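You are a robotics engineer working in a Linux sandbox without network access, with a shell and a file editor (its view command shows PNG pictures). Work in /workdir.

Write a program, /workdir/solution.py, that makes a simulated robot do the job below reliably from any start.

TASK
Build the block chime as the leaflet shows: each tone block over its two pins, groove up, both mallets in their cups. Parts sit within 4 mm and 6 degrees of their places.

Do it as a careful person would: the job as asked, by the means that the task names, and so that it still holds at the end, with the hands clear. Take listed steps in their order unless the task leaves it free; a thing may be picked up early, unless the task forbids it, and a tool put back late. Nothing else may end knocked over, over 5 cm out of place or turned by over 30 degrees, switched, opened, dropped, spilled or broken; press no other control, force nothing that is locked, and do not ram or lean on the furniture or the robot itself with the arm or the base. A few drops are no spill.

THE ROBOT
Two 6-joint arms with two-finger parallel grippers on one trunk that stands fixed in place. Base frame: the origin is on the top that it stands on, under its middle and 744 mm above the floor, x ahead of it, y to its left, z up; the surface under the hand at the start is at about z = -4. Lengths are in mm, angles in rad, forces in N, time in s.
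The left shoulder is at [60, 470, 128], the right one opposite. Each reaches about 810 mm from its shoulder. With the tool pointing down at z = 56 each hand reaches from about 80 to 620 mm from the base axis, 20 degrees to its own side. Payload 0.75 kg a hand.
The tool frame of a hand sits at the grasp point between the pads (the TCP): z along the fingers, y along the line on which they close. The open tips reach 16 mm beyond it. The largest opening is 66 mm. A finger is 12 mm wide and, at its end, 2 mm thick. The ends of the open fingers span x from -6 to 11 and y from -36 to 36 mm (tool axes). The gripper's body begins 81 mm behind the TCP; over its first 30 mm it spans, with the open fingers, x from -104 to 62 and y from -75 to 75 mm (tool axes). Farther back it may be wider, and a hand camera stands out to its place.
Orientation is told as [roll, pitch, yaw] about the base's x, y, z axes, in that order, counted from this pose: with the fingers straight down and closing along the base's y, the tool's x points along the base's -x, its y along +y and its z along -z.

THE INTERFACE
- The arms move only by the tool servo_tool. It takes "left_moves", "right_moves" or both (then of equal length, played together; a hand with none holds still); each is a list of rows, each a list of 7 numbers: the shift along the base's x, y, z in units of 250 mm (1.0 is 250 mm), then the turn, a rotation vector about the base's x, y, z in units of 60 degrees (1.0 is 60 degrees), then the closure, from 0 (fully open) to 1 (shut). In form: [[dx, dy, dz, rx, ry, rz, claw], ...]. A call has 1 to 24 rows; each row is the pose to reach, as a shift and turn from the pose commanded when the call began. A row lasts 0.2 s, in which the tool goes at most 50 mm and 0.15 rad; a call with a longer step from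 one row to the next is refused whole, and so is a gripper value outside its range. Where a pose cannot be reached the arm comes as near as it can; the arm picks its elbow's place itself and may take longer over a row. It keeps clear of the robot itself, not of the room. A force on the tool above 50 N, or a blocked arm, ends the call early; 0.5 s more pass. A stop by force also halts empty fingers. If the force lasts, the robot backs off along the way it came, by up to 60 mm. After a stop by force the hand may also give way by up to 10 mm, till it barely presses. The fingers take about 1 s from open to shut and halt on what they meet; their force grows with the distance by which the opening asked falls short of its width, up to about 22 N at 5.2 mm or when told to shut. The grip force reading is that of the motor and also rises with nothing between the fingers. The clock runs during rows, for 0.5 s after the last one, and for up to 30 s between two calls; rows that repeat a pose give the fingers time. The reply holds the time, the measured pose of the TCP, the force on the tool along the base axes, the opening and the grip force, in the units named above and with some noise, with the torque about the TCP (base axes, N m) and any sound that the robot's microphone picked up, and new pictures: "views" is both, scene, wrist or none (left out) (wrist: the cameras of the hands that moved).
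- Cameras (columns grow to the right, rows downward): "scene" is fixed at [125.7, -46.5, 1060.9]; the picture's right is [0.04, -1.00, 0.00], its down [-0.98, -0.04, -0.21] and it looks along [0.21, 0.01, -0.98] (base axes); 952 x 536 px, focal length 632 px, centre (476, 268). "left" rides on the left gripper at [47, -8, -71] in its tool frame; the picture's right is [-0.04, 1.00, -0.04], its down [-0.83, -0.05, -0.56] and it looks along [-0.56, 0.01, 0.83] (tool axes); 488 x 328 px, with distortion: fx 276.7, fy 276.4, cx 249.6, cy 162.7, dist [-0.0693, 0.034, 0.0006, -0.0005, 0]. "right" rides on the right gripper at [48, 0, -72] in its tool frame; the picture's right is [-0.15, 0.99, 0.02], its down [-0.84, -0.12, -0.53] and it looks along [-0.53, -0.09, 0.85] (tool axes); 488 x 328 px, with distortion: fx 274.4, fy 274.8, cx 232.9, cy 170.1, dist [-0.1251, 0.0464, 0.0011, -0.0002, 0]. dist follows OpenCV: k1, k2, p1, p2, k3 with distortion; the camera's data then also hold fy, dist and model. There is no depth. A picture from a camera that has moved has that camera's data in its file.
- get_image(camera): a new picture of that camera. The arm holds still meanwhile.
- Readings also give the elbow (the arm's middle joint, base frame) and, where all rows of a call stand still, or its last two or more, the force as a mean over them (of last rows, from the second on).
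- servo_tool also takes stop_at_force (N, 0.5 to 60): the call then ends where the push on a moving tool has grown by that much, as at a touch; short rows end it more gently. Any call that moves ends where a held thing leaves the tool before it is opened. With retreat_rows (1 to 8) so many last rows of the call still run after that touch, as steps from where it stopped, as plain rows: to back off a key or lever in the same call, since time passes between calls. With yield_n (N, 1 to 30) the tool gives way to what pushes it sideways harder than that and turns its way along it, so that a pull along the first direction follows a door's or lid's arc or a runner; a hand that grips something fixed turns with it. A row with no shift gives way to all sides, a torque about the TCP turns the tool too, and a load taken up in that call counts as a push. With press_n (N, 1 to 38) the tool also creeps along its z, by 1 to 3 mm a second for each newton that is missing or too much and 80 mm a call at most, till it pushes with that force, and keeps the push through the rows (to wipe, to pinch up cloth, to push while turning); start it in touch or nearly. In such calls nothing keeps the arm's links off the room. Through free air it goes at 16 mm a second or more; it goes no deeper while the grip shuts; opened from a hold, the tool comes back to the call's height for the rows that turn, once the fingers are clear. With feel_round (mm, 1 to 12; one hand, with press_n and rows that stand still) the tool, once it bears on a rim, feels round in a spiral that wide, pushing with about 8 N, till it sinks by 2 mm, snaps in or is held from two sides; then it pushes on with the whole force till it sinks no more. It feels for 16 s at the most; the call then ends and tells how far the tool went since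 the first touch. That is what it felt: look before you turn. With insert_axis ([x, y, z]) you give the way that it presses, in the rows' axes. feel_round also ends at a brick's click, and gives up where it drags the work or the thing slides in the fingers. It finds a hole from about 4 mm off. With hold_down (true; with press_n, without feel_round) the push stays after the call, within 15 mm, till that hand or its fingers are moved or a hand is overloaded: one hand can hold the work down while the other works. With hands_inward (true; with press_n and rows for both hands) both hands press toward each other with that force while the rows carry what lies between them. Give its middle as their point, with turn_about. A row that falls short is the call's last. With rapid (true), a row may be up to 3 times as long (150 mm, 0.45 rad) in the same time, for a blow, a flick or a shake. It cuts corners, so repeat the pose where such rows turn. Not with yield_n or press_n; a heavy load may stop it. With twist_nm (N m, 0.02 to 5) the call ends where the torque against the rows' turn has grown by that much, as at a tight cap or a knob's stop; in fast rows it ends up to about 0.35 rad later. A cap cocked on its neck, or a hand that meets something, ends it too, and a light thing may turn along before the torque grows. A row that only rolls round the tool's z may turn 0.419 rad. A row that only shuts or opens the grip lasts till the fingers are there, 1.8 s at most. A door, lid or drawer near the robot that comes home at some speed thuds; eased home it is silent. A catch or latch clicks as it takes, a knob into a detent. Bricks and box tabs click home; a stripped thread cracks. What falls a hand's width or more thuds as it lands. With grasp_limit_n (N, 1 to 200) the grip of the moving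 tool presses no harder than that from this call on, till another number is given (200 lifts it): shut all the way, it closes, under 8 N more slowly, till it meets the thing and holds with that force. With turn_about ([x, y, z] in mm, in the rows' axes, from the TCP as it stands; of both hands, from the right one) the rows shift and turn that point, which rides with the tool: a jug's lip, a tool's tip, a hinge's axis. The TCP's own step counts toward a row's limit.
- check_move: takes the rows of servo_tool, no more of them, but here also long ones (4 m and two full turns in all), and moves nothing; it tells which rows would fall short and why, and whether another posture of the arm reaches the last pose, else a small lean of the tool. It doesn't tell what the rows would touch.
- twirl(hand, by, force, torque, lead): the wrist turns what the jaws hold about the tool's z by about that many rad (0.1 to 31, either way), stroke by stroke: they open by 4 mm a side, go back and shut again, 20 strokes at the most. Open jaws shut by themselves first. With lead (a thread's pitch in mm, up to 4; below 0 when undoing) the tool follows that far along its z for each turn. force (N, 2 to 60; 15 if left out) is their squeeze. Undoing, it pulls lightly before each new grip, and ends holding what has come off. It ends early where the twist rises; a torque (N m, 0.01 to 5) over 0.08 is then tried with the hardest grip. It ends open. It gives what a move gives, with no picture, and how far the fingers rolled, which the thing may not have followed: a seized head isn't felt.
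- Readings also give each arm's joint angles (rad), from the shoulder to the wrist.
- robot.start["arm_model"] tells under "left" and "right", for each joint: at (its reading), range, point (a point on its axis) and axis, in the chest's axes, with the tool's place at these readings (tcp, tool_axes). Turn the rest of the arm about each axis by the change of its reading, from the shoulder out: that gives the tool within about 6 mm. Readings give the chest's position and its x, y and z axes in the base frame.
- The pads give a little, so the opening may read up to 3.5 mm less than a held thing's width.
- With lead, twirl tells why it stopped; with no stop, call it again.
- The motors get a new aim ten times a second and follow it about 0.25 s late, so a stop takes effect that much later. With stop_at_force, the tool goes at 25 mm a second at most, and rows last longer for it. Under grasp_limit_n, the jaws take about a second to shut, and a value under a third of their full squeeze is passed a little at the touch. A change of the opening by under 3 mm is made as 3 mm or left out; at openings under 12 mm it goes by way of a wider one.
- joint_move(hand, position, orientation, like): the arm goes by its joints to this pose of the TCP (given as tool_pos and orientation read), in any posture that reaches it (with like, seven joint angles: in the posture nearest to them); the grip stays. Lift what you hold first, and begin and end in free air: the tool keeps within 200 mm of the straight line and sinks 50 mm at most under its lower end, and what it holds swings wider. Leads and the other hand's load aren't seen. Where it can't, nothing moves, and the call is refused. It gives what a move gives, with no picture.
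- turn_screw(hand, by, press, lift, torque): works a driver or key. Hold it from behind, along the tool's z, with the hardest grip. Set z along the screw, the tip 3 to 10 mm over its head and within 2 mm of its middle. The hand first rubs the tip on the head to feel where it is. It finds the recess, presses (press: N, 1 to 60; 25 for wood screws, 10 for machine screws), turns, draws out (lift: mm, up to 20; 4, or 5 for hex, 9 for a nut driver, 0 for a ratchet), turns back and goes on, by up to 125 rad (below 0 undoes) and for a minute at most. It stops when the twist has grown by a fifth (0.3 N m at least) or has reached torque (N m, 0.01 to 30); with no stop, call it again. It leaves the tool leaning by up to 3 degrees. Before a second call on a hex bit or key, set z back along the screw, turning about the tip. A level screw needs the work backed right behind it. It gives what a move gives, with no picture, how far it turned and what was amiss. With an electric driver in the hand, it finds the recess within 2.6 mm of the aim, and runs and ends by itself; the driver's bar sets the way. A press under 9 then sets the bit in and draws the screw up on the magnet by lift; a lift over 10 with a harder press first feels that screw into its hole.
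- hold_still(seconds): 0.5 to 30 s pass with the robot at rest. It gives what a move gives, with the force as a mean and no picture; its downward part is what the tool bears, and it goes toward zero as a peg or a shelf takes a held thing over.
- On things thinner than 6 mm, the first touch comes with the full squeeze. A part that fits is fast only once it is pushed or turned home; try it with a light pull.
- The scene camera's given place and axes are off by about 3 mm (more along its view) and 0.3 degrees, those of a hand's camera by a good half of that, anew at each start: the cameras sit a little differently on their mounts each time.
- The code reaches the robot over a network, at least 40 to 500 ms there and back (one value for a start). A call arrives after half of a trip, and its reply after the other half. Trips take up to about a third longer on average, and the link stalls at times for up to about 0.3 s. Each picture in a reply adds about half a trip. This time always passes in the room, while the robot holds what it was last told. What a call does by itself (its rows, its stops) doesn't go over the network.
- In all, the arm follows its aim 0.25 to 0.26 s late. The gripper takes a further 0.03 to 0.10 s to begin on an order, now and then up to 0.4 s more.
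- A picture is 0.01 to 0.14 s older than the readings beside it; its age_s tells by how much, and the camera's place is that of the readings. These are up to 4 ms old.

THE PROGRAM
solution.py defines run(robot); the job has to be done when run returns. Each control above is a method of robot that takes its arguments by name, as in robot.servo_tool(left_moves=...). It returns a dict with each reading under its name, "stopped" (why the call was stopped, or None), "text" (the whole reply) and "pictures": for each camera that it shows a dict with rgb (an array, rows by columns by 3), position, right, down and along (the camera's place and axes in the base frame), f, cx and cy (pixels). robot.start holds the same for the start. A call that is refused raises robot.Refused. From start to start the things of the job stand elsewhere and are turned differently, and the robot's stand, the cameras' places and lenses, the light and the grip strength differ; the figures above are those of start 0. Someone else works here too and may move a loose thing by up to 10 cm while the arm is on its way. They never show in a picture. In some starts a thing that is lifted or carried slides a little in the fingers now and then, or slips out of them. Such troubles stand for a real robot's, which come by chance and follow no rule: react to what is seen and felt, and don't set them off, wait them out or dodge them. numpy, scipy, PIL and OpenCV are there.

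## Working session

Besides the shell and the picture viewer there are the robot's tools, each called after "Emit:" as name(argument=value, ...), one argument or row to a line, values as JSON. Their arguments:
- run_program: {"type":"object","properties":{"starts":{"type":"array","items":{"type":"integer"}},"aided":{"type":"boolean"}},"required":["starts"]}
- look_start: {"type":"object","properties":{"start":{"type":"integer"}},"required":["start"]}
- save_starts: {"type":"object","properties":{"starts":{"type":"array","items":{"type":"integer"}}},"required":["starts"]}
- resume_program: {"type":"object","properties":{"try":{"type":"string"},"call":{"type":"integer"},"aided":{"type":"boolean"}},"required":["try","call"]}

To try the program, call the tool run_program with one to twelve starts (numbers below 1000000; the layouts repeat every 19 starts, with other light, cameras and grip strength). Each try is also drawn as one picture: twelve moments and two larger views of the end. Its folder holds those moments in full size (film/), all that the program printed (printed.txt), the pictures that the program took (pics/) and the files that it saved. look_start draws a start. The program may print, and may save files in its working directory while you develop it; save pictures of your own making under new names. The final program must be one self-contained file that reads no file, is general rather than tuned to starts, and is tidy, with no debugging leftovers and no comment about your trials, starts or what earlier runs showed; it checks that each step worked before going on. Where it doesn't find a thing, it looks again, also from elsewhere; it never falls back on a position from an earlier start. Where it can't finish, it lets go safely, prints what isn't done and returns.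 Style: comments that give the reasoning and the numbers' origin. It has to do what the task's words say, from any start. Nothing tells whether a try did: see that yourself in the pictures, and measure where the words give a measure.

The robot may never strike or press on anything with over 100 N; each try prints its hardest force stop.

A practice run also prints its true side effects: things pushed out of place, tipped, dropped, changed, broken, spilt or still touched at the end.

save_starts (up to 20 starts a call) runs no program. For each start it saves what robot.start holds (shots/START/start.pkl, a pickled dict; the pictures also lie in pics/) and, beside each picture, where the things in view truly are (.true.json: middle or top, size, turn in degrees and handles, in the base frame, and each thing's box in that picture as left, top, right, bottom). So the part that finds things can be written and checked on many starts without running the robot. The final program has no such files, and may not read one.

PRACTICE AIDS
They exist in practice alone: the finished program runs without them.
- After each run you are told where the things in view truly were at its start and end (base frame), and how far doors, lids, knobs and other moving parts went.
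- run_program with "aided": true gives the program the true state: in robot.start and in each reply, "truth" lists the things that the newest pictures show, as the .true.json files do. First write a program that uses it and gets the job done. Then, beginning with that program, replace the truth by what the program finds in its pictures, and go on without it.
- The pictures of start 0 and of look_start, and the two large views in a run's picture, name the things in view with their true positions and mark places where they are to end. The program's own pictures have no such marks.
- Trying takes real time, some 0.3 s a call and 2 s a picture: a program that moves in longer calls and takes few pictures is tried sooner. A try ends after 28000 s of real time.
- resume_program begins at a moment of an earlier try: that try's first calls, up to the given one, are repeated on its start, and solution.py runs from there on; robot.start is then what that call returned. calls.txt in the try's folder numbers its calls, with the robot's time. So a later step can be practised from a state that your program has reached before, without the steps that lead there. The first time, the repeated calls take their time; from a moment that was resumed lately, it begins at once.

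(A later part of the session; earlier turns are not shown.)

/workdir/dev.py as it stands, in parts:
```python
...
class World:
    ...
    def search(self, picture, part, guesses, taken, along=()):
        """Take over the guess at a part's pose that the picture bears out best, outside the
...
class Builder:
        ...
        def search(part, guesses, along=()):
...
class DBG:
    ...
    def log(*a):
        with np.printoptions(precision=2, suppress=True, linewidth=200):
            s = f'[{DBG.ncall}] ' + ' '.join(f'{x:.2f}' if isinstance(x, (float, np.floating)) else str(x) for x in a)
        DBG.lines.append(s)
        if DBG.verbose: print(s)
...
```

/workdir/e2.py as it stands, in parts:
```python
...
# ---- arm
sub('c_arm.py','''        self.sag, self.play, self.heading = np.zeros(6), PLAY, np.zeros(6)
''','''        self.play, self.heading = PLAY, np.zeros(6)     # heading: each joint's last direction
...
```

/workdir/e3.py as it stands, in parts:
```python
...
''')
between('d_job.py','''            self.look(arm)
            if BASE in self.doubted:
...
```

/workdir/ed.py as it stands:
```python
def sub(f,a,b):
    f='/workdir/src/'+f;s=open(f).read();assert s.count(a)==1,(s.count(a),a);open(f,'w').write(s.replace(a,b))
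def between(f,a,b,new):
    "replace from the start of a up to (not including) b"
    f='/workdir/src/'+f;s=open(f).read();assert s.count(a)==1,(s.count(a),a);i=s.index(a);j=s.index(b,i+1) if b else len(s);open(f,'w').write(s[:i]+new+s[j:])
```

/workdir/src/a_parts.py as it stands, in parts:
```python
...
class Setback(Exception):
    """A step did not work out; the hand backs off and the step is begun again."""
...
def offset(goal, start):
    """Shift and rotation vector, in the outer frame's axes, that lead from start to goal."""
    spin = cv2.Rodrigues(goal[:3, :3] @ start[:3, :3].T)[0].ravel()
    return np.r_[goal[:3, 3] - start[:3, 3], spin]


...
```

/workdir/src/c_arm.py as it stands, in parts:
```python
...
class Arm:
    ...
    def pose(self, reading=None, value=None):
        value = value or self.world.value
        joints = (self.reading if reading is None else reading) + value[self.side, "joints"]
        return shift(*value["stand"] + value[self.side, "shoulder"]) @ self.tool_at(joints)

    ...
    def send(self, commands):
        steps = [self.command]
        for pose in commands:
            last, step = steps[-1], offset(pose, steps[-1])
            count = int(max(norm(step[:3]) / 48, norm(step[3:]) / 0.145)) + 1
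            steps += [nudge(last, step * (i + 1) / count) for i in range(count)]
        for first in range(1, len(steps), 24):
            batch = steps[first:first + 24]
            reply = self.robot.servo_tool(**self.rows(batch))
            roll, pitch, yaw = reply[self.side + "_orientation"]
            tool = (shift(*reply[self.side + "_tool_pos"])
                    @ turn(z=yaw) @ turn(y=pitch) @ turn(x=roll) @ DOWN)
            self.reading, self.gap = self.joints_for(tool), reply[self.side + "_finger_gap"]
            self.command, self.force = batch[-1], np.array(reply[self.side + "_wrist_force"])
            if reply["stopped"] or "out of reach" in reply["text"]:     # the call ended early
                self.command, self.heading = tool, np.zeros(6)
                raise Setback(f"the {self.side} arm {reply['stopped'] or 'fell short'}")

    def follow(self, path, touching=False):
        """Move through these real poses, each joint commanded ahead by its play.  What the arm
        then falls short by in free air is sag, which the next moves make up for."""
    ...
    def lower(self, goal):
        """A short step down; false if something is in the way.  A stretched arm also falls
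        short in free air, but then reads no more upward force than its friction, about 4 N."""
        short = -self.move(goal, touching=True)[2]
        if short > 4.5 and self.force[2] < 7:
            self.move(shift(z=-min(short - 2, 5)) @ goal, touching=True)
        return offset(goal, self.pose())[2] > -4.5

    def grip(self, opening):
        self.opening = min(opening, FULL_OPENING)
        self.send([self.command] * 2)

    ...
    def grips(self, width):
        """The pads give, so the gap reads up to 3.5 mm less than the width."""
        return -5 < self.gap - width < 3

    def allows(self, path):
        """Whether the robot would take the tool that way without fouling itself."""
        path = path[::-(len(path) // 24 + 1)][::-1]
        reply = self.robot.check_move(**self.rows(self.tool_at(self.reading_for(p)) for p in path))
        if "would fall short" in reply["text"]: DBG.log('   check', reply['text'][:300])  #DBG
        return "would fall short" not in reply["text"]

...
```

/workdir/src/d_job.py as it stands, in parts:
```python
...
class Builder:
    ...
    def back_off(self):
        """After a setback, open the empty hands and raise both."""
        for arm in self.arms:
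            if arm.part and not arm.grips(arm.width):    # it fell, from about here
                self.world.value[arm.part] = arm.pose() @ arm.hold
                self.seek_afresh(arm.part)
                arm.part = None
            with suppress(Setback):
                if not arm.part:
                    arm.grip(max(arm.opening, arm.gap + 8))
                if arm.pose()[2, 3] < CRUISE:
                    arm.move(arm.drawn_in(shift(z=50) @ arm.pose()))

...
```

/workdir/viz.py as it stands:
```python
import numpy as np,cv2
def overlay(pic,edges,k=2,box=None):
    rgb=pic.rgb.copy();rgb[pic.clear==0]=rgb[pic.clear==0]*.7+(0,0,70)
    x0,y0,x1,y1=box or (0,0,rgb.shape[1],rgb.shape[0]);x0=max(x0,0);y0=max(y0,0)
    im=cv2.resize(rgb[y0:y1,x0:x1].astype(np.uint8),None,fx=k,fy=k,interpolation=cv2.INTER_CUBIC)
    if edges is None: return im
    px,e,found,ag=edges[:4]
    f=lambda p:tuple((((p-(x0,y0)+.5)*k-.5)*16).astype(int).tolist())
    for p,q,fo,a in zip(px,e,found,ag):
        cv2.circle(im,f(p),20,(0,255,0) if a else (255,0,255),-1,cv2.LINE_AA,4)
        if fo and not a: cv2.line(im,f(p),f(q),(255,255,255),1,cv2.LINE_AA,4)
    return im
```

View /workdir/v/m1.png

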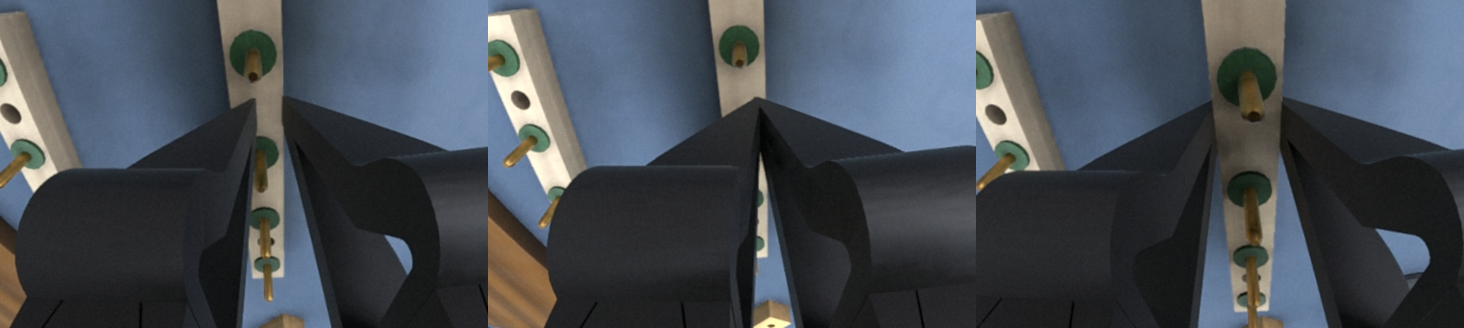

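```bash
cd /workdir && cat > t_f.py <<'E'
import glob,re,numpy as np
rows=[]
for f in sorted(glob.glob('runs/02[89]*/log.txt')+glob.glob('runs/03*/log.txt')):
    L=open(f).read().split('\n')
    for i,l in enumerate(L):
        if re.search(r'\]\s+gap ',l):
            for k in (i-2,i-1):
                m=re.search(r'move T.*left \[(.*?)\] F \[(.*?)\]',L[k])
                if m: rows.append((f[5:17],L[k][:6],i-k,float(m[1].split()[2]),float(m[2].split()[2])))
print(len(rows))
for r in rows:
    if r[4]>6: print(r)
# biggest forces anywhere
big=[]
for f in sorted(glob.glob('runs/03*/log.txt')):
    for l in open(f):
        m=re.search(r'F \[(.*?)\]',l)
        if m:
            v=np.array(m[1].split(),float)
            if np.linalg.norm(v)>24: big.append((f[5:17],re.sub(' +',' ',l.strip())[:140]))
for b in big: print(*b)
E
python t_f.py
```

```text
1124
('030_start215', '[354] ', 1, 0.29, 6.1)
```

```bash
cd /workdir && cat > e1.py <<'E'
from ed import *
sub('c_arm.py',"""        return offset(goal, self.pose())[2] > -4.5
""","""        return offset(goal, self.pose())[2] > -4.5 and self.force[2] < 10
""")
sub('c_arm.py',"""                raise Setback(f"the {self.side} arm {reply['stopped'] or 'fell short'}")
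""","""                raise Setback(f"the {self.side} arm {reply['stopped'] or 'fell short'}")
            if self.part and self.gap < self.width / 2:
                raise Setback(f"the {self.part.name} slipped out of the fingers")
""")
sub('c_arm.py',"""        return -5 < self.gap - width < 3
""","""        return -5 < self.gap - width < 3

    def still_holds(self):
        \"\"\"Fingers that have only just lost their load need a moment to shut.\"\"\"
        with suppress(Setback):
            self.grip(0)
        return self.grips(self.width)
""")
sub('d_job.py',"if arm.part and not arm.grips(arm.width):    # it fell","if arm.part and not arm.still_holds():      # it fell")
E
python e1.py; python build.py dev; sed -n 1,135p src/a_parts.py; cat t_m.py; tail -3 runs/032_start237/printed.txt | cut -c1-300
```

```text
"""Build the block chime: two rails on the base's dowels, six tone blocks over the rails'
pins from the longest to the shortest, then the two mallets into their cups.

A hole catches its pin only within about 2 mm, while the arms' readings are several
millimetres and degrees off.  So every picture is matched, edge by edge, against a model of
the kit, and one Kalman filter learns from these matches both where the parts are and how
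wrong the arms and cameras are.  Each step is checked in a picture before the next begins.

Lengths are in mm, angles in rad, poses are 4 x 4 matrices.  The working frame is the
robot's base frame, raised or lowered so that the table top is z = 0.
"""
import itertools
from collections import namedtuple
from contextlib import suppress

import cv2
import numpy as np
from numpy.linalg import inv, norm

DEG = np.pi / 180
DOWN = np.diag([-1.0, 1.0, -1.0, 1.0])      # the tool at roll = pitch = yaw = 0


class Setback(Exception):
    """A step did not work out; the hand backs off and the step is begun again."""


# ------------------------------------------------------------------------------ poses

def shift(x=0.0, y=0.0, z=0.0):
    pose = np.eye(4)
    pose[:3, 3] = x, y, z
    return pose


def turn(x=0.0, y=0.0, z=0.0):
    """The pose turned by a rotation vector."""
    pose = np.eye(4)
    pose[:3, :3] = cv2.Rodrigues(np.array([x, y, z], float))[0]
    return pose


def apply(pose, points):
    return np.asarray(points, float) @ pose[:3, :3].T + pose[:3, 3]


def offset(goal, start):
    """Shift and rotation vector, in the outer frame's axes, that lead from start to goal."""
    spin = cv2.Rodrigues(goal[:3, :3] @ start[:3, :3].T)[0].ravel()
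    return np.r_[goal[:3, 3] - start[:3, 3], spin]


def nudge(pose, step):
    """The inverse of offset: the pose shifted, and turned about its own origin."""
    result = turn(*step[3:]) @ pose
    result[:3, 3] = pose[:3, 3] + step[:3]
    return result


def tilt_to(direction):
    """The shortest rotation vector that brings the z axis along a direction."""
    x, y, z = direction
    flat = np.hypot(x, y) + 1e-9
    return np.array([-y, x + 1e-9, 0.0]) * np.arctan2(flat, z) / flat


def bearing(vector):
    return np.arctan2(vector[1], vector[0])


def withdrawn(tool, distance):
    """A tool pose, drawn back as nearly straight up as the plane of its pads allows."""
    way = (0, 0, 1) - tool[2, 1] * tool[:3, 1]
    return shift(*distance * way / norm(way)) @ tool


def levelled(tool):
    """A tool pose, turned about its origin to point straight down."""
    return nudge(tool, np.r_[0, 0, 0, -tilt_to(-tool[:3, 2])])


def spanning(a, b):
    """The level pose midway between two points, its x axis from a to b."""
    return shift(*(a + b) / 2) @ turn(z=bearing(b - a))


# ---------------------------------------------------------------------------- the kit

# The kit's proportions, measured in close-up pictures, for a base 300 mm long.  The one
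# factor by which a particular kit is larger or smaller is estimated from its pictures.
BOARD = [(-149.65, -91.55), (149.65, -61.8), (149.65, 61.8), (-149.65, 91.55)]
BOARD_TOP = 15.0
DOWELS = [[(-95.0, 65.0 * side), (65.0, 45.0 * side)] for side in (-1, 1)]
DOWEL_TOP = 29.0
CUPS = [(131.0, -30.0), (131.0, 30.0)]
CUP_RADIUS, CUP_TOP = 11.0, 43.6
PINS = [((i - 2.5) * 40.31, 0.0) for i in range(6)]
RAIL_TOP, FELT_TOP, PIN_TOP = 19.0, 21.1, 42.8
BALL_RADIUS, STICK_RADIUS, STICK_LENGTH = 11.0, 3.95, 125.7     # length from the ball's middle

# Rough colours.  Only their ratios across an edge are used, so light and cast matter little.
(TABLE, WOOD, WOOD_SIDE, WALNUT, WALNUT_SIDE, FELT, PIN, HOLE, DOWEL, BRASS, BRASS_SIDE,
 BORE, GROOVE, BALL, STICK) = range(15)
PALETTE = np.array([
    (100, 135, 145), (215, 180, 120), (130, 110, 70), (120, 78, 48), (40, 26, 18),
    (45, 90, 55), (140, 100, 20), (60, 45, 28), (165, 140, 85), (160, 125, 30), (85, 50, 8),
    (20, 12, 6), (85, 65, 45), (160, 30, 40), (140, 115, 70)], float)
# Two looks for each material: where the board's varnish glares, a stick is the darker one.
LOOKS = np.stack([PALETTE, PALETTE], axis=1)
LOOKS[STICK, 1] = (105, 81, 34)


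class Shape:
    """Sample points on a thing's edges, and the convex solids it is made of, as seen from
    one eye point.  All in the thing's own frame; `up` is the room's vertical there."""

    def __init__(self, eye, up, held=False):
        self.eye, self.up, self.held = eye, up, held
        self.edges = []         # rows of point and tangent
        self.solids = []        # bounding planes, and the material of each

    def line(self, a, b, count, trim=0.0):
        a, b = np.array(a, float), np.array(b, float)
        tangent = (b - a) / norm(b - a)
        points = np.linspace(a + trim * tangent, b - trim * tangent, count + 2)[1:-1]
        self.edges.append(np.c_[points, np.tile(tangent, (count, 1))])

    def arc(self, frame, radius, count, middle=0.0, span=2 * np.pi):
        angle = middle + ((np.arange(count) + 0.5) / count - 0.5) * span
        cos, sin, zero = np.cos(angle), np.sin(angle), np.zeros(count)
        self.edges.append(np.c_[apply(frame, radius * np.c_[cos, sin, zero]),
                                np.c_[-sin, cos, zero] @ frame[:3, :3].T])

    def flanks(self, centre, radius, low, high, count):
        """The two lines along which an upright cylinder's side turns out of sight."""
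import glob,pickle,sys,dev
from dev import *
for d in sorted(sum((glob.glob(f'runs/{r}_*') for r in sys.argv[1:]),[])):
    try: snaps=pickle.load(open(d+'/rec.pkl','rb'))[3]
    except Exception: continue
    v=snaps[max(snaps)]['value'];s=v['scale'][0];row=[]
    for m in ('first mallet','second mallet'):
        p=apply(inv(v['base']),v[m][:3,3]);c=min(CUPS,key=lambda c:norm(p[:2]-np.array(c)*s))
        o=p-np.array([*c,BOARD_TOP+STICK_LENGTH])*s;row.append(f'({o[0]:5.1f},{o[1]:5.1f},{o[2]:4.1f}) |{norm(o[:2]):4.1f}|')
    print(d[5:],f'{s:.2f}',*row)
The chime is built.
[657] END calls 657 pics 139 real s 802.35 cpu 95.18
```

```bash
cd /workdir && W=190 ./lg 032:232 487 545 'travel|look right'; echo; W=190 ./lg 032:236 577 659 'travel|move' | cut -c1-170
```

```text
[489] look bas:38/39 1ra:1/1 2ra:11/12 red:1/1 ora:23/23 yel:59/59 gre:79/79 blu:72/72 pur:69/69 2ma:46/47 hold (-1.3,-0.0,-3.0 y-30.1 t10.1) d [ 0.15 -0.32 -0.97 -1.28 -1.81 -0.17]
[489] feet [16.53 10.41 23.31]
[492] look bas:29/34 1ra:10/12 2ra:3/3 ora:7/7 yel:40/40 gre:55/55 blu:74/74 pur:76/77 2ma:40/45 hold (-1.4,-0.0,-3.0 y-30.1 t9.9) d [ 0.03 -0.01 -0.01 -0.03 0.24 0.04]
[492] feet [-2.82 1.94 14.23]
[493] move (457.8,-242.8,172.0 y29.6 t9.9) left [ 0.99 -1.01 0.9 -0. -0.01 -0.02] F [9.5 6. 0.8]
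[494] move (457.8,-242.8,172.0 y29.6 t9.9) left [-0.53 0.8 2.4 0.05 -0.1 0.1 ] F [-5.4 -3.9 -1.9]
[495] move (457.8,-242.8,172.0 y29.6 t9.9) left [-0.83 0.31 -0.19 0.06 0.1 0.07] F [ 2.1 0.6 -3.7]
[496] move (457.8,-242.8,172.0 y29.6 t9.9) left [ 0.08 -0. -1.3 -0.06 0.3 -0.15] F [10.3 5.9 1. ]
[497] probe F [ 0.6 -0.5 2.2]
[498] look bas:25/27 1ra:7/9 2ra:2/2 yel:21/21 gre:61/61 blu:71/71 pur:71/71 2ma:37/38 hold (-1.5,-0.0,-2.8 y-30.1 t10.1) d [ 0.13 -0.02 -0.2 0.05 -0.23 -0.03]
[498] feet [ 0.18 0.28 -5.97]
[499] move T (458.0,-242.8,156.7 y29.6 t10.1) left [ 0.49 -0.23 -0.84 -0.08 -0.12 0.26] F [8.4 5.3 1. ]
[500] move T (458.0,-242.8,148.6 y29.6 t10.1) left [ 0.62 0.16 1.55 -0.14 -0.02 0.08] F [1. 0.4 1.7]
[501] move T (458.0,-242.8,140.6 y29.6 t10.1) left [ 0.93 0.26 0.05 -0.16 0.04 0.05] F [1.8 1.7 7.1]
[509] PLACED second mallet (464.1,-241.3,136.6 y-0.0 t0.1) [ 8.05 2.93 -1.42] False
[509] SETBACK the second mallet is not seen in its place
[511] PICK second mallet right (464.1,-241.3,136.6 y-0.0 t0.1) cost 0.01 grasp (1.3,0.8,3.8 y30.0 t8.0) open 35.62
[518] move (464.6,-241.0,160.7 y30.0 t7.9) left [-0.03 -0.43 -0.7 0.02 0.17 0.18] F [9.3 5.3 1.1]
[519] move T (464.5,-241.0,147.7 y30.0 t7.9) left [ 1.99 0.58 0.1 0.01 -0.24 0.21] F [0.7 0.2 3.4]
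[520] move T (464.5,-241.0,140.7 y30.0 t7.9) left [ 1.79 0.99 -0.71 -0.05 -0.13 0.24] F [0.4 0.3 1.8]
[521] gap 18.20 21.62
[522] move (464.5,-241.0,178.8 y30.0 t7.9) left [-1. 0.63 1.01 -0.04 -0.26 -0.04] F [-8.1 -4.3 -2.1]
[525] look bas:32/32 1ra:2/2 2ra:11/12 red:3/3 ora:30/30 yel:69/69 gre:82/82 blu:72/72 pur:71/71 2ma:53/53 hold (0.4,-0.1,-2.8 y-29.9 t4.7) d [ 0.63 -0.02 -1.18 -1.06 3.5 -0.12]
[525] feet [ 4.5 5.46 30.48]
[528] look bas:27/27 1ra:3/5 2ra:11/12 ora:15/15 yel:47/47 gre:71/71 blu:78/78 pur:71/71 2ma:50/50 hold (0.4,-0.1,-2.9 y-29.9 t4.6) d [ 0.03 -0.02 0.01 -0.02 0.11 0.02]
[528] feet [-1.33 0.55 15.52]
[529] move (455.8,-243.9,172.1 y29.8 t4.6) left [ 0.75 -0.44 0.69 -0.01 0.38 0.07] F [1. 0.9 2.4]
[530] probe F [0.8 0.5 2.1]
[531] look bas:27/27 1ra:4/4 2ra:7/7 ora:1/1 yel:26/26 gre:66/66 blu:74/74 pur:67/67 2ma:44/44 hold (0.4,-0.1,-2.8 y-29.9 t4.5) d [ 0.06 -0.02 -0.09 -0.04 0.07 -0.06]
[531] feet [ 0.37 -0.27 -5.53]
[532] move T (455.7,-243.9,157.0 y29.7 t4.5) left [-1.02 -0.13 -3.8 -0.03 -0.12 0.07] F [6.8 3.3 0.8]
[533] move T (455.7,-243.9,156.8 y29.7 t4.5) left [-1.02 -0.13 -3.92 -0.03 -0.12 0.07] F [5.3 3.2 0.6]
[534] move T (455.7,-243.9,148.8 y29.7 t4.5) left [-0.6 0.08 -3.12 -0.1 0.11 -0.06] F [6.6 4.8 0.8]
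[535] move T (455.7,-243.9,140.8 y29.7 t4.5) left [ 0.11 0.69 -0.13 -0.12 0.17 -0.01] F [0.4 0.3 3.2]
[543] PLACED second mallet (459.0,-244.8,136.9 y0.0 t0.2) [ 3.28 -0.63 -1.13] True
[543] PICK first mallet right (254.5,-404.2,127.4 y0.1 t0.0) cost 0.05 grasp (1.3,0.8,3.8 y30.0 t8.0) open 35.62

[577] look right bas:46/72[0.67] 1ra:3/11![0.29] 2ra:2/6! yel:11/11 gre:37/37 blu:67/67 pur:86/86 1ma:22/24 2ma:28/28
[577] PLACED first mallet (379.0,-239.5,131.9 y-0.1 t0.1) [ 7.27 0.61 -1.21] False
[577] SETBACK the first mallet is not seen in its place
[580] PICK first mallet right (379.0,-239.5,131.9 y-0.1 t0.1) cost 0.04 grasp (1.3,0.8,3.8 y30.0 t8.0) open 34.67
[583] look right bas:49/75[0.64] 1ra:2/5![0.54] 2ra:4/7 yel:5/5 gre:25/25 blu:55/55 pur:88/88 1ma:21/24 2ma:26/28
[586] look right bas:100/120[0.7] 1ra:15/17 2ra:4/9![0.23] red:7/7 ora:31/31 yel:34/34 gre:34/34 blu:36/36 pur:76/76 1ma:13/26 2ma:18/18
[589] look right bas:92/130[0.67] 1ra:5/7 2ra:1/1 ora:5/5 yel:20/20 gre:43/43 blu:59/59 pur:78/78 1ma:24/27 2ma:27/27
[589] PICK first mallet right (379.6,-239.5,131.2 y-0.2 t0.1) cost 0.04 grasp (1.3,0.8,3.8 y30.0 t8.0) open 34.67
[592] look right bas:51/80[0.63] 1ra:0/5![0.23] 2ra:5/7 yel:3/3 gre:22/22 blu:51/51 pur:85/85 1ma:20/23 2ma:26/28
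[595] look right bas:99/117 1ra:16/17 2ra:5/8 red:6/6 ora:32/33 yel:35/35 gre:35/35 blu:35/35 pur:77/77 1ma:14/24 2ma:18/18
[598] look right bas:93/133[0.65] 1ra:3/8![0.41] 2ra:1/1 ora:6/6 yel:20/20 gre:44/44 blu:60/60 pur:78/78 1ma:23/25 2ma:27/27
[598] PICK first mallet right (379.4,-239.6,131.4 y-0.2 t0.1) cost 0.04 grasp (1.3,0.8,3.8 y30.0 t8.0) open 34.67
[601] look right bas:54/82[0.66] 1ra:0/5![0.23] 2ra:5/7 yel:3/3 gre:22/22 blu:51/51 pur:82/82 1ma:20/23 2ma:25/28
[604] look right bas:104/119 1ra:16/17 2ra:5/8[0.54] red:6/6 ora:32/32 yel:34/34 gre:34/34 blu:35/35 pur:74/74 1ma:14/25 2ma:19/19
[607] look right bas:97/133[0.68] 1ra:4/6[0.69] 2ra:1/1 ora:5/5 yel:19/19 gre:40/40 blu:57/57 pur:77/78 1ma:21/26 2ma:27/27
[607] PICK first mallet right (379.6,-239.4,131.1 y-0.2 t0.1) cost 0.04 grasp (1.3,0.8,3.8 y30.0 t8.0) open 34.67
[610] look right bas:66/94[0.62] 1ra:3/5[0.69] 2ra:4/8 yel:3/3 gre:21/21 blu:51/51 pur:82/84 1ma:19/22 2ma:26/28
[613] look right bas:102/120 1ra:16/17 2ra:4/8 red:8/8 ora:32/32 yel:35/35 gre:33/33 blu:36/36 pur:78/78 1ma:14/27 2ma:17/17
[616] look right bas:93/133[0.67] 1ra:5/9[0.53] 2ra:1/2 ora:6/6 yel:20/20 gre:44/44 blu:59/59 pur:77/77 1ma:22/24 2ma:27/27
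[616] SETBACK the first mallet is not seen clearly enough to take it
[618] PICK first mallet right (379.5,-239.4,131.3 y-0.2 t0.1) cost 0.04 grasp (1.3,0.8,3.8 y30.0 t8.0) open 34.67
[621] look right bas:54/82[0.64] 1ra:1/5![0.38] 2ra:5/8 yel:5/5 gre:24/24 blu:53/53 pur:87/87 1ma:23/24 2ma:24/28
[624] look right bas:100/118 1ra:15/17 2ra:3/8![0.23] red:5/5 ora:28/28 yel:35/35 gre:33/33 blu:28/28 pur:71/71 1ma:18/28 2ma:19/19
[629] gap 17.00 20.67
[633] look bas:78/98 1ra:16/17 red:41/41 ora:56/56 yel:44/44 gre:49/49 blu:56/56 pur:62/62 1ma:49/51 hold (-0.9,-0.2,-2.9 y-30.1 t5.9) d [ 0.7 -0.23 -1.39 -1.8 2.52 -0.25
[633] feet [ 6.86 6.76 30.26]
[636] look bas:40/47 1ra:17/19 red:27/27 ora:43/43 yel:46/46 gre:32/32 blu:44/46 pur:48/52[0.65] 1ma:50/51 hold (-1.1,-0.1,-2.9 y-30.1 t5.9) d [ 0.21 0.12 0.05 0.03 -0.03
[636] feet [ 0.51 3.05 14.35]
[638] probe F [ 0.1 -0.1 3.4]
[639] look bas:32/35 1ra:15/17 red:8/8 ora:33/33 yel:41/41 gre:36/36 blu:40/43 pur:48/50 1ma:41/44 2ma:4/4 hold (-1.7,0.0,-2.2 y-30.1 t6.6) d [ 0.53 0.13 -0.68 0.26 -0.77
[639] feet [ 2.77 0.03 -5.59]
[647] look right bas:55/74 1ra:14/16 2ra:11/15[0.47] red:1/1 ora:7/7 yel:10/10 gre:22/25[1.0, 0.54] blu:53/54 pur:100/100 1ma:15/24 2ma:27/27
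[650] look right bas:41/68[0.66] 1ra:1/5! 2ra:2/7! yel:9/9 gre:31/31 blu:61/61 pur:80/80 1ma:24/25 2ma:28/28
[650] PLACED first mallet (371.7,-239.0,131.6 y0.2 t0.2) [ 0.43 1.24 -1.49] True
[653] look right bas:84/97 1ra:19/32 2ra:20/22 red:31/31 ora:59/59 yel:71/71 gre:87/87 blu:89/91 pur:97/99 1ma:15/15
[656] look right bas:26/29 1ra:14/18 2ra:14/19[0.53] red:96/96 ora:95/95 yel:70/70 gre:73/73 blu:88/88 pur:102/102 1ma:7/9 2ma:0/16!
[659] END calls 659 pics 149 real s 819.71 cpu 96.55
```

```bash
cd /workdir && for r in 028 029 030 031 032; do grep -h "PLACED.*mallet" runs/${r}_*/log.txt | sed 's/.*) \[//; s/\].*//' | awk -v r=$r 'BEGIN{printf r": "}{printf "(%.1f,%.1f) ",$1,$2}END{print ""}'; done
```

```text
028: (-2.6,-4.6) (-1.9,-2.1) (-2.9,-0.4) (-4.3,-3.5) (4.7,1.6) (-3.4,-0.5) (1.4,0.2) (-1.0,0.2) (-4.0,-2.4) (2.0,-1.1) (-1.6,-0.1) (-2.0,-3.1) (-0.7,3.0) (1.7,0.4) (1.6,1.9) (0.7,1.5) (2.2,0.4) (5.8,-1.2) 
029: (-3.9,-3.0) (-2.4,0.0) (5.1,3.8) (-1.4,-0.2) (2.3,0.3) (2.4,-1.8) (-4.7,-1.2) (5.5,6.7) (-5.0,-0.2) (-0.5,-4.5) (3.8,0.0) (-4.8,0.3) (-1.2,-0.9) (-2.2,6.6) (-0.2,0.3) (1.0,0.9) (-3.9,0.7) (-2.7,-2.3) 
030: (-3.9,-1.2) (-4.3,0.8) (3.6,-0.7) (4.5,2.5) (0.7,0.6) (5.7,0.1) (-2.4,-1.2) (1.7,4.8) (10.6,2.0) (-2.1,-0.9) (3.6,1.3) (3.1,3.4) (4.8,5.8) (-2.4,6.4) (-3.2,-1.4) (2.6,2.0) (4.1,4.3) 
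031: (-0.3,0.3) (-0.9,2.0) (-4.4,-0.2) (1.8,5.5) (-1.6,0.1) (-5.8,-0.5) (1.7,1.2) (-1.1,2.7) (1.7,1.4) (-1.3,1.5) (-1.5,-1.3) (-4.1,4.4) (0.2,-3.7) (-8.1,2.0) (-2.1,5.5) (0.1,-0.3) (-0.2,-0.4) (1.0,-1.1) (-2.6,-0.7) (5.4,4.9) (-0.2,-4.2) 
032: (7.5,2.5) (-2.0,-0.6) (1.4,0.9) (-1.0,-0.9) (-5.6,-1.7) (1.2,0.0) (-0.8,-0.1) (8.1,2.9) (3.3,-0.6) (0.7,-0.1) (0.4,-0.1) (4.8,0.5) (-1.5,0.5) (2.7,1.1) (-0.6,-0.8) (6.0,4.3) (6.6,3.3) (-3.2,-0.6) (3.5,5.2) (2.2,1.9) (7.3,0.6) (0.4,1.2) (-5.5,-0.9) (3.9,1.1) (-0.5,-4.5) 
```

```bash
cd /workdir && export OMP_NUM_THREADS=1 && K=1.6 python replay.py 032:236 586 656
```

```text
(no output)
```

View /workdir/v/m1.png

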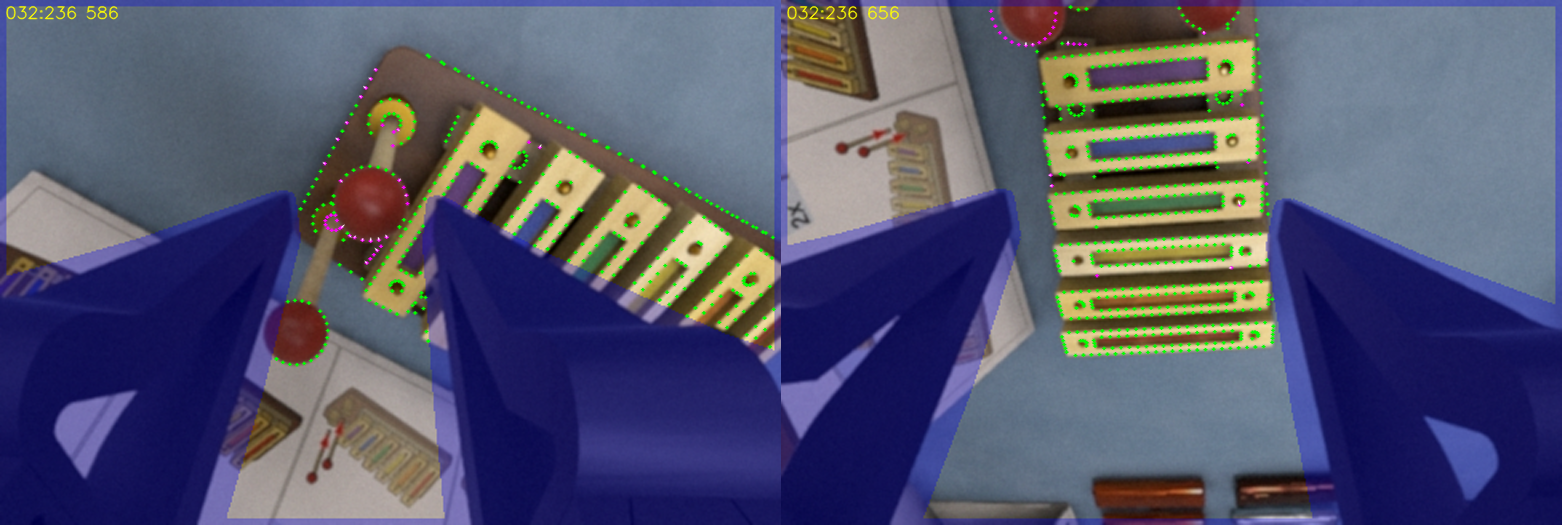

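```bash
cd /workdir && sed -n 135,304p src/a_parts.py
```

```text
        """The two lines along which an upright cylinder's side turns out of sight."""
        towards = self.eye[:2] - centre
        spread = np.arccos(radius / max(radius, norm(towards)))
        for angle in bearing(towards) + np.array([-spread, spread]):
            x, y = centre + radius * np.array([np.cos(angle), np.sin(angle)])
            self.line((x, y, low), (x, y, high), count)

    def prism(self, corners, low, high, lit, shaded, frame=np.eye(4)):
        corners = np.array(corners, float)
        sides = (np.roll(corners, -1, 0) - corners)[:, ::-1] * (1, -1)
        sides /= norm(sides, axis=1, keepdims=True)
        normals = np.vstack([(0, 0, 1), (0, 0, -1), np.c_[sides, np.zeros(len(sides))]])
        normals = normals @ frame[:3, :3].T
        reach = np.r_[high, -low, (sides * corners).sum(1)] + normals @ frame[:3, 3]
        self.solids.append((normals, reach, np.where(normals @ self.up > 0.7, lit, shaded)))

    def cylinder(self, centre, radius, low, high, lit, shaded, frame=np.eye(4)):
        angle = np.arange(12) * np.pi / 6
        corners = centre + 1.015 * radius * np.c_[np.cos(angle), np.sin(angle)]
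        self.prism(corners, low, high, lit, shaded, frame)

    def hole(self, centre, radius, height, material=HOLE):
        """A hole, taken as a dark patch on the face at that height."""
        self.cylinder(centre, radius, height - 0.02, height + 0.02, material, material)
        self.arc(shift(*centre, height), radius, 12)

    def bar(self, half, count):
        """A wooden bar.  Only its upper face gives edges, as shadow blurs those at the foot.
        Aslant, or rolled over in a hand, its faces are lit anyhow, and its outline is used."""
        face, across = (2, 1) if abs(self.up[2]) > abs(self.up[1]) else (1, 2)
        rolled, aslant = self.up[2] < 0.85, abs(self.up[across]) > 0.45
        sides = (-1, 1) if aslant or rolled and self.held else (np.sign(self.up[face]),)
        self.prism(rectangle(*half[:2]), 0, 2 * half[2], WOOD, WOOD if sides[1:] else WOOD_SIDE)
        for side in sides:
            corners = np.tile((0, 0, half[2]), (4, 1))
            corners[:, [0, across]] += rectangle(half[0], half[across])
            corners[:, face] += side * half[face]
            for i in range(4):      # without the marks on its top, the ends must count for more
                self.line(corners[i - 1], corners[i], count if i % 2 else 10 if rolled else 5)

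    def cast(self, rays):
        """For rays from the eye: the multiple of each at which it hits, and what it hits."""
        nearest, seen = np.full(len(rays), np.inf), np.full(len(rays), TABLE)
        for normals, reach, materials in self.solids:
            slope = normals @ rays.T + 1e-12
            cross = (reach - normals @ self.eye)[:, None] / slope
            entries = np.where(slope < 0, cross, -np.inf)
            enter, leave = entries.max(0), np.where(slope > 0, cross, np.inf).min(0)
            hit = (enter > 0) & (enter < leave) & (enter < nearest)
            nearest[hit], seen[hit] = enter[hit], materials[entries[:, hit].argmax(0)]
        return nearest, seen


def rectangle(a, b):
    return np.array([(-a, -b), (a, -b), (a, b), (-a, b)], float)


class Base:
    """Origin under the middle of the board, x towards the cups."""
    name = kind = "base"
    half = np.array([149.65, 91.55, BOARD_TOP / 2])
    ends_from = 110     # edges beyond this x, to either side, are those that mark its ends
    rolls = (0,)        # degrees about its x axis at which it can lie
    # The room that a thing takes up is a list of boxes: middle and half sizes.
    boxes = ([((x, 0, 7.5), (25, 77.5 - x / 10, 7.5)) for x in range(-125, 126, 50)]
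             + [((*c, 22), (4, 4, 7)) for pair in DOWELS for c in pair]
             + [((*c, 29), (CUP_RADIUS, CUP_RADIUS, 15)) for c in CUPS])

    def draw(self, shape):
        shape.prism(BOARD, 0, BOARD_TOP, WALNUT, WALNUT_SIDE)
        for i, z in itertools.product(range(4), (0, BOARD_TOP)):    # the corners are rounded
            shape.line((*BOARD[i - 1], z), (*BOARD[i], z), 32 if i % 2 else 18, trim=12)
        for c in DOWELS[0] + DOWELS[1]:
            shape.cylinder(c, 3.85, BOARD_TOP, DOWEL_TOP - 4, DOWEL, DOWEL)
            shape.cylinder(c, 2.9, BOARD_TOP, DOWEL_TOP, DOWEL, DOWEL)
            shape.flanks(c, 3.85, BOARD_TOP, DOWEL_TOP - 4, 3)
            shape.arc(shift(*c, DOWEL_TOP), 2.9, 3, bearing(c - shape.eye[:2]), 1.7)
        for c in CUPS:
            shape.cylinder(c, CUP_RADIUS, BOARD_TOP, CUP_TOP, BRASS, BRASS_SIDE)
            shape.arc(shift(*c, CUP_TOP), CUP_RADIUS, 16)
            shape.hole(c, 4.45, CUP_TOP, BORE)


class Rail:
    """Origin under its middle, x along it."""
    kind = "rail"
    half = np.array([117.8, 10.0, RAIL_TOP / 2])
    ends_from, rolls = 72, (0, 90)
    feet = np.array([(-80.6, 0, 0), (80.6, 0, 0)])      # the points that must meet their mates
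    depth = DOWEL_TOP - BOARD_TOP                       # how far it sinks from there
    boxes = [((0, 0, RAIL_TOP / 2), half)] + [((*c, 31), (2.5, 2.5, 12)) for c in PINS]

    def __init__(self, name):
        self.name = name

    def draw(self, shape):
        shape.bar(self.half, 36)
        for foot, z in itertools.product(self.feet, (0, RAIL_TOP)):
            shape.hole(foot[:2], 4.8, z)
        pin = PIN if shape.up[2] > 0.5 else BRASS   # lying, they show boldly against the table
        for c in PINS:
            away = bearing(c - shape.eye[:2])
            shape.cylinder(c, 7.85, RAIL_TOP, FELT_TOP, FELT, FELT)
            shape.arc(shift(*c, RAIL_TOP), 7.85, 7, away + np.pi, np.pi)
            shape.arc(shift(*c, FELT_TOP), 7.85, 7, away, np.pi)
            shape.cylinder(c, 2.42, RAIL_TOP, PIN_TOP - 1.5, pin, pin)
            if norm(shape.eye) < 400:       # from further off a pin is under 3 px wide
                shape.flanks(c, 2.42, FELT_TOP, PIN_TOP - 2, 4)


class Block:
    """Origin under its middle, x along it.  Each is 10 mm shorter than the one before."""
    ends_from, rolls = 20, (0, 90, 180)
    depth = PIN_TOP - FELT_TOP

    def __init__(self, index, name, colour):
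        self.index, self.colour = index, colour
        self.name = self.kind = name + " block"
        self.half = np.array([82.4 - 5 * index, 13.0, 8.9])
        self.feet = np.array([(-1, 0, 0), (1, 0, 0)]) * (67.5 - 5 * index)
        self.boxes = [((0, 0, self.half[2]), self.half)]

    def draw(self, shape):
        top = 2 * self.half[2]
        shape.bar(self.half, 24)
        for foot, z in itertools.product(self.feet, (0, top)):
            shape.hole(foot[:2], 3.65, z)
        groove = rectangle(57.85 - 5 * self.index, 6.3)
        shape.prism(groove, top - 0.02, top + 0.02, GROOVE, GROOVE)
        for i in range(4):
            shape.line((*groove[i - 1], top), (*groove[i], top), 16 if i % 2 else 3)


class Mallet:
    """Origin in the middle of the ball, the stick along -z."""
    kind = "mallet"
    half = np.full(3, BALL_RADIUS)
    ends_from = np.inf
    feet = np.array([(0, 0, -STICK_LENGTH)])
    depth = CUP_TOP - BOARD_TOP
    boxes = [((0, 0, 0), half - 1), ((0, 0, -STICK_LENGTH / 2), (4, 4, STICK_LENGTH / 2))]

    def __init__(self, name):
        self.name = name

    def draw(self, shape):
        axis = np.zeros(2)
        nearer = BALL_RADIUS ** 2 / max(norm(shape.eye), 2 * BALL_RADIUS)
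        outline = turn(*tilt_to(shape.eye)) @ shift(z=nearer)   # the ball: a disc facing the eye
        radius = np.sqrt(BALL_RADIUS ** 2 - nearer ** 2)
        shape.cylinder(axis, radius, -0.1, 0.1, BALL, BALL, outline)
        shape.arc(outline, radius, 28)
        lies = shape.up[2] < 0.9
        colour = WOOD if lies else STICK
        # A little thin, or seen end-on the solid's corners would hide the stick's flanks.
        shape.cylinder(axis, 0.98 * STICK_RADIUS, -STICK_LENGTH, 1 - BALL_RADIUS, colour, colour)
        if lies or shape.held:      # in a socket it leans anyhow, and only the ball is of use
            shape.flanks(axis, STICK_RADIUS, -STICK_LENGTH, -BALL_RADIUS, 20)
            shape.arc(shift(z=1 - STICK_LENGTH), STICK_RADIUS, 7, bearing(shape.eye), 2.0)


BASE = Base()
RAILS = [Rail("first rail"), Rail("second rail")]
BLOCKS = [Block(index, *entry) for index, entry in enumerate([
    ("red", (150, 40, 40)), ("orange", (180, 95, 30)), ("yellow", (170, 140, 30)),
    ("green", (60, 110, 50)), ("blue", (50, 70, 140)), ("purple", (100, 60, 130))])]
MALLETS = [Mallet("first mallet"), Mallet("second mallet")]
PARTS = [BASE] + RAILS + BLOCKS + MALLETS
```

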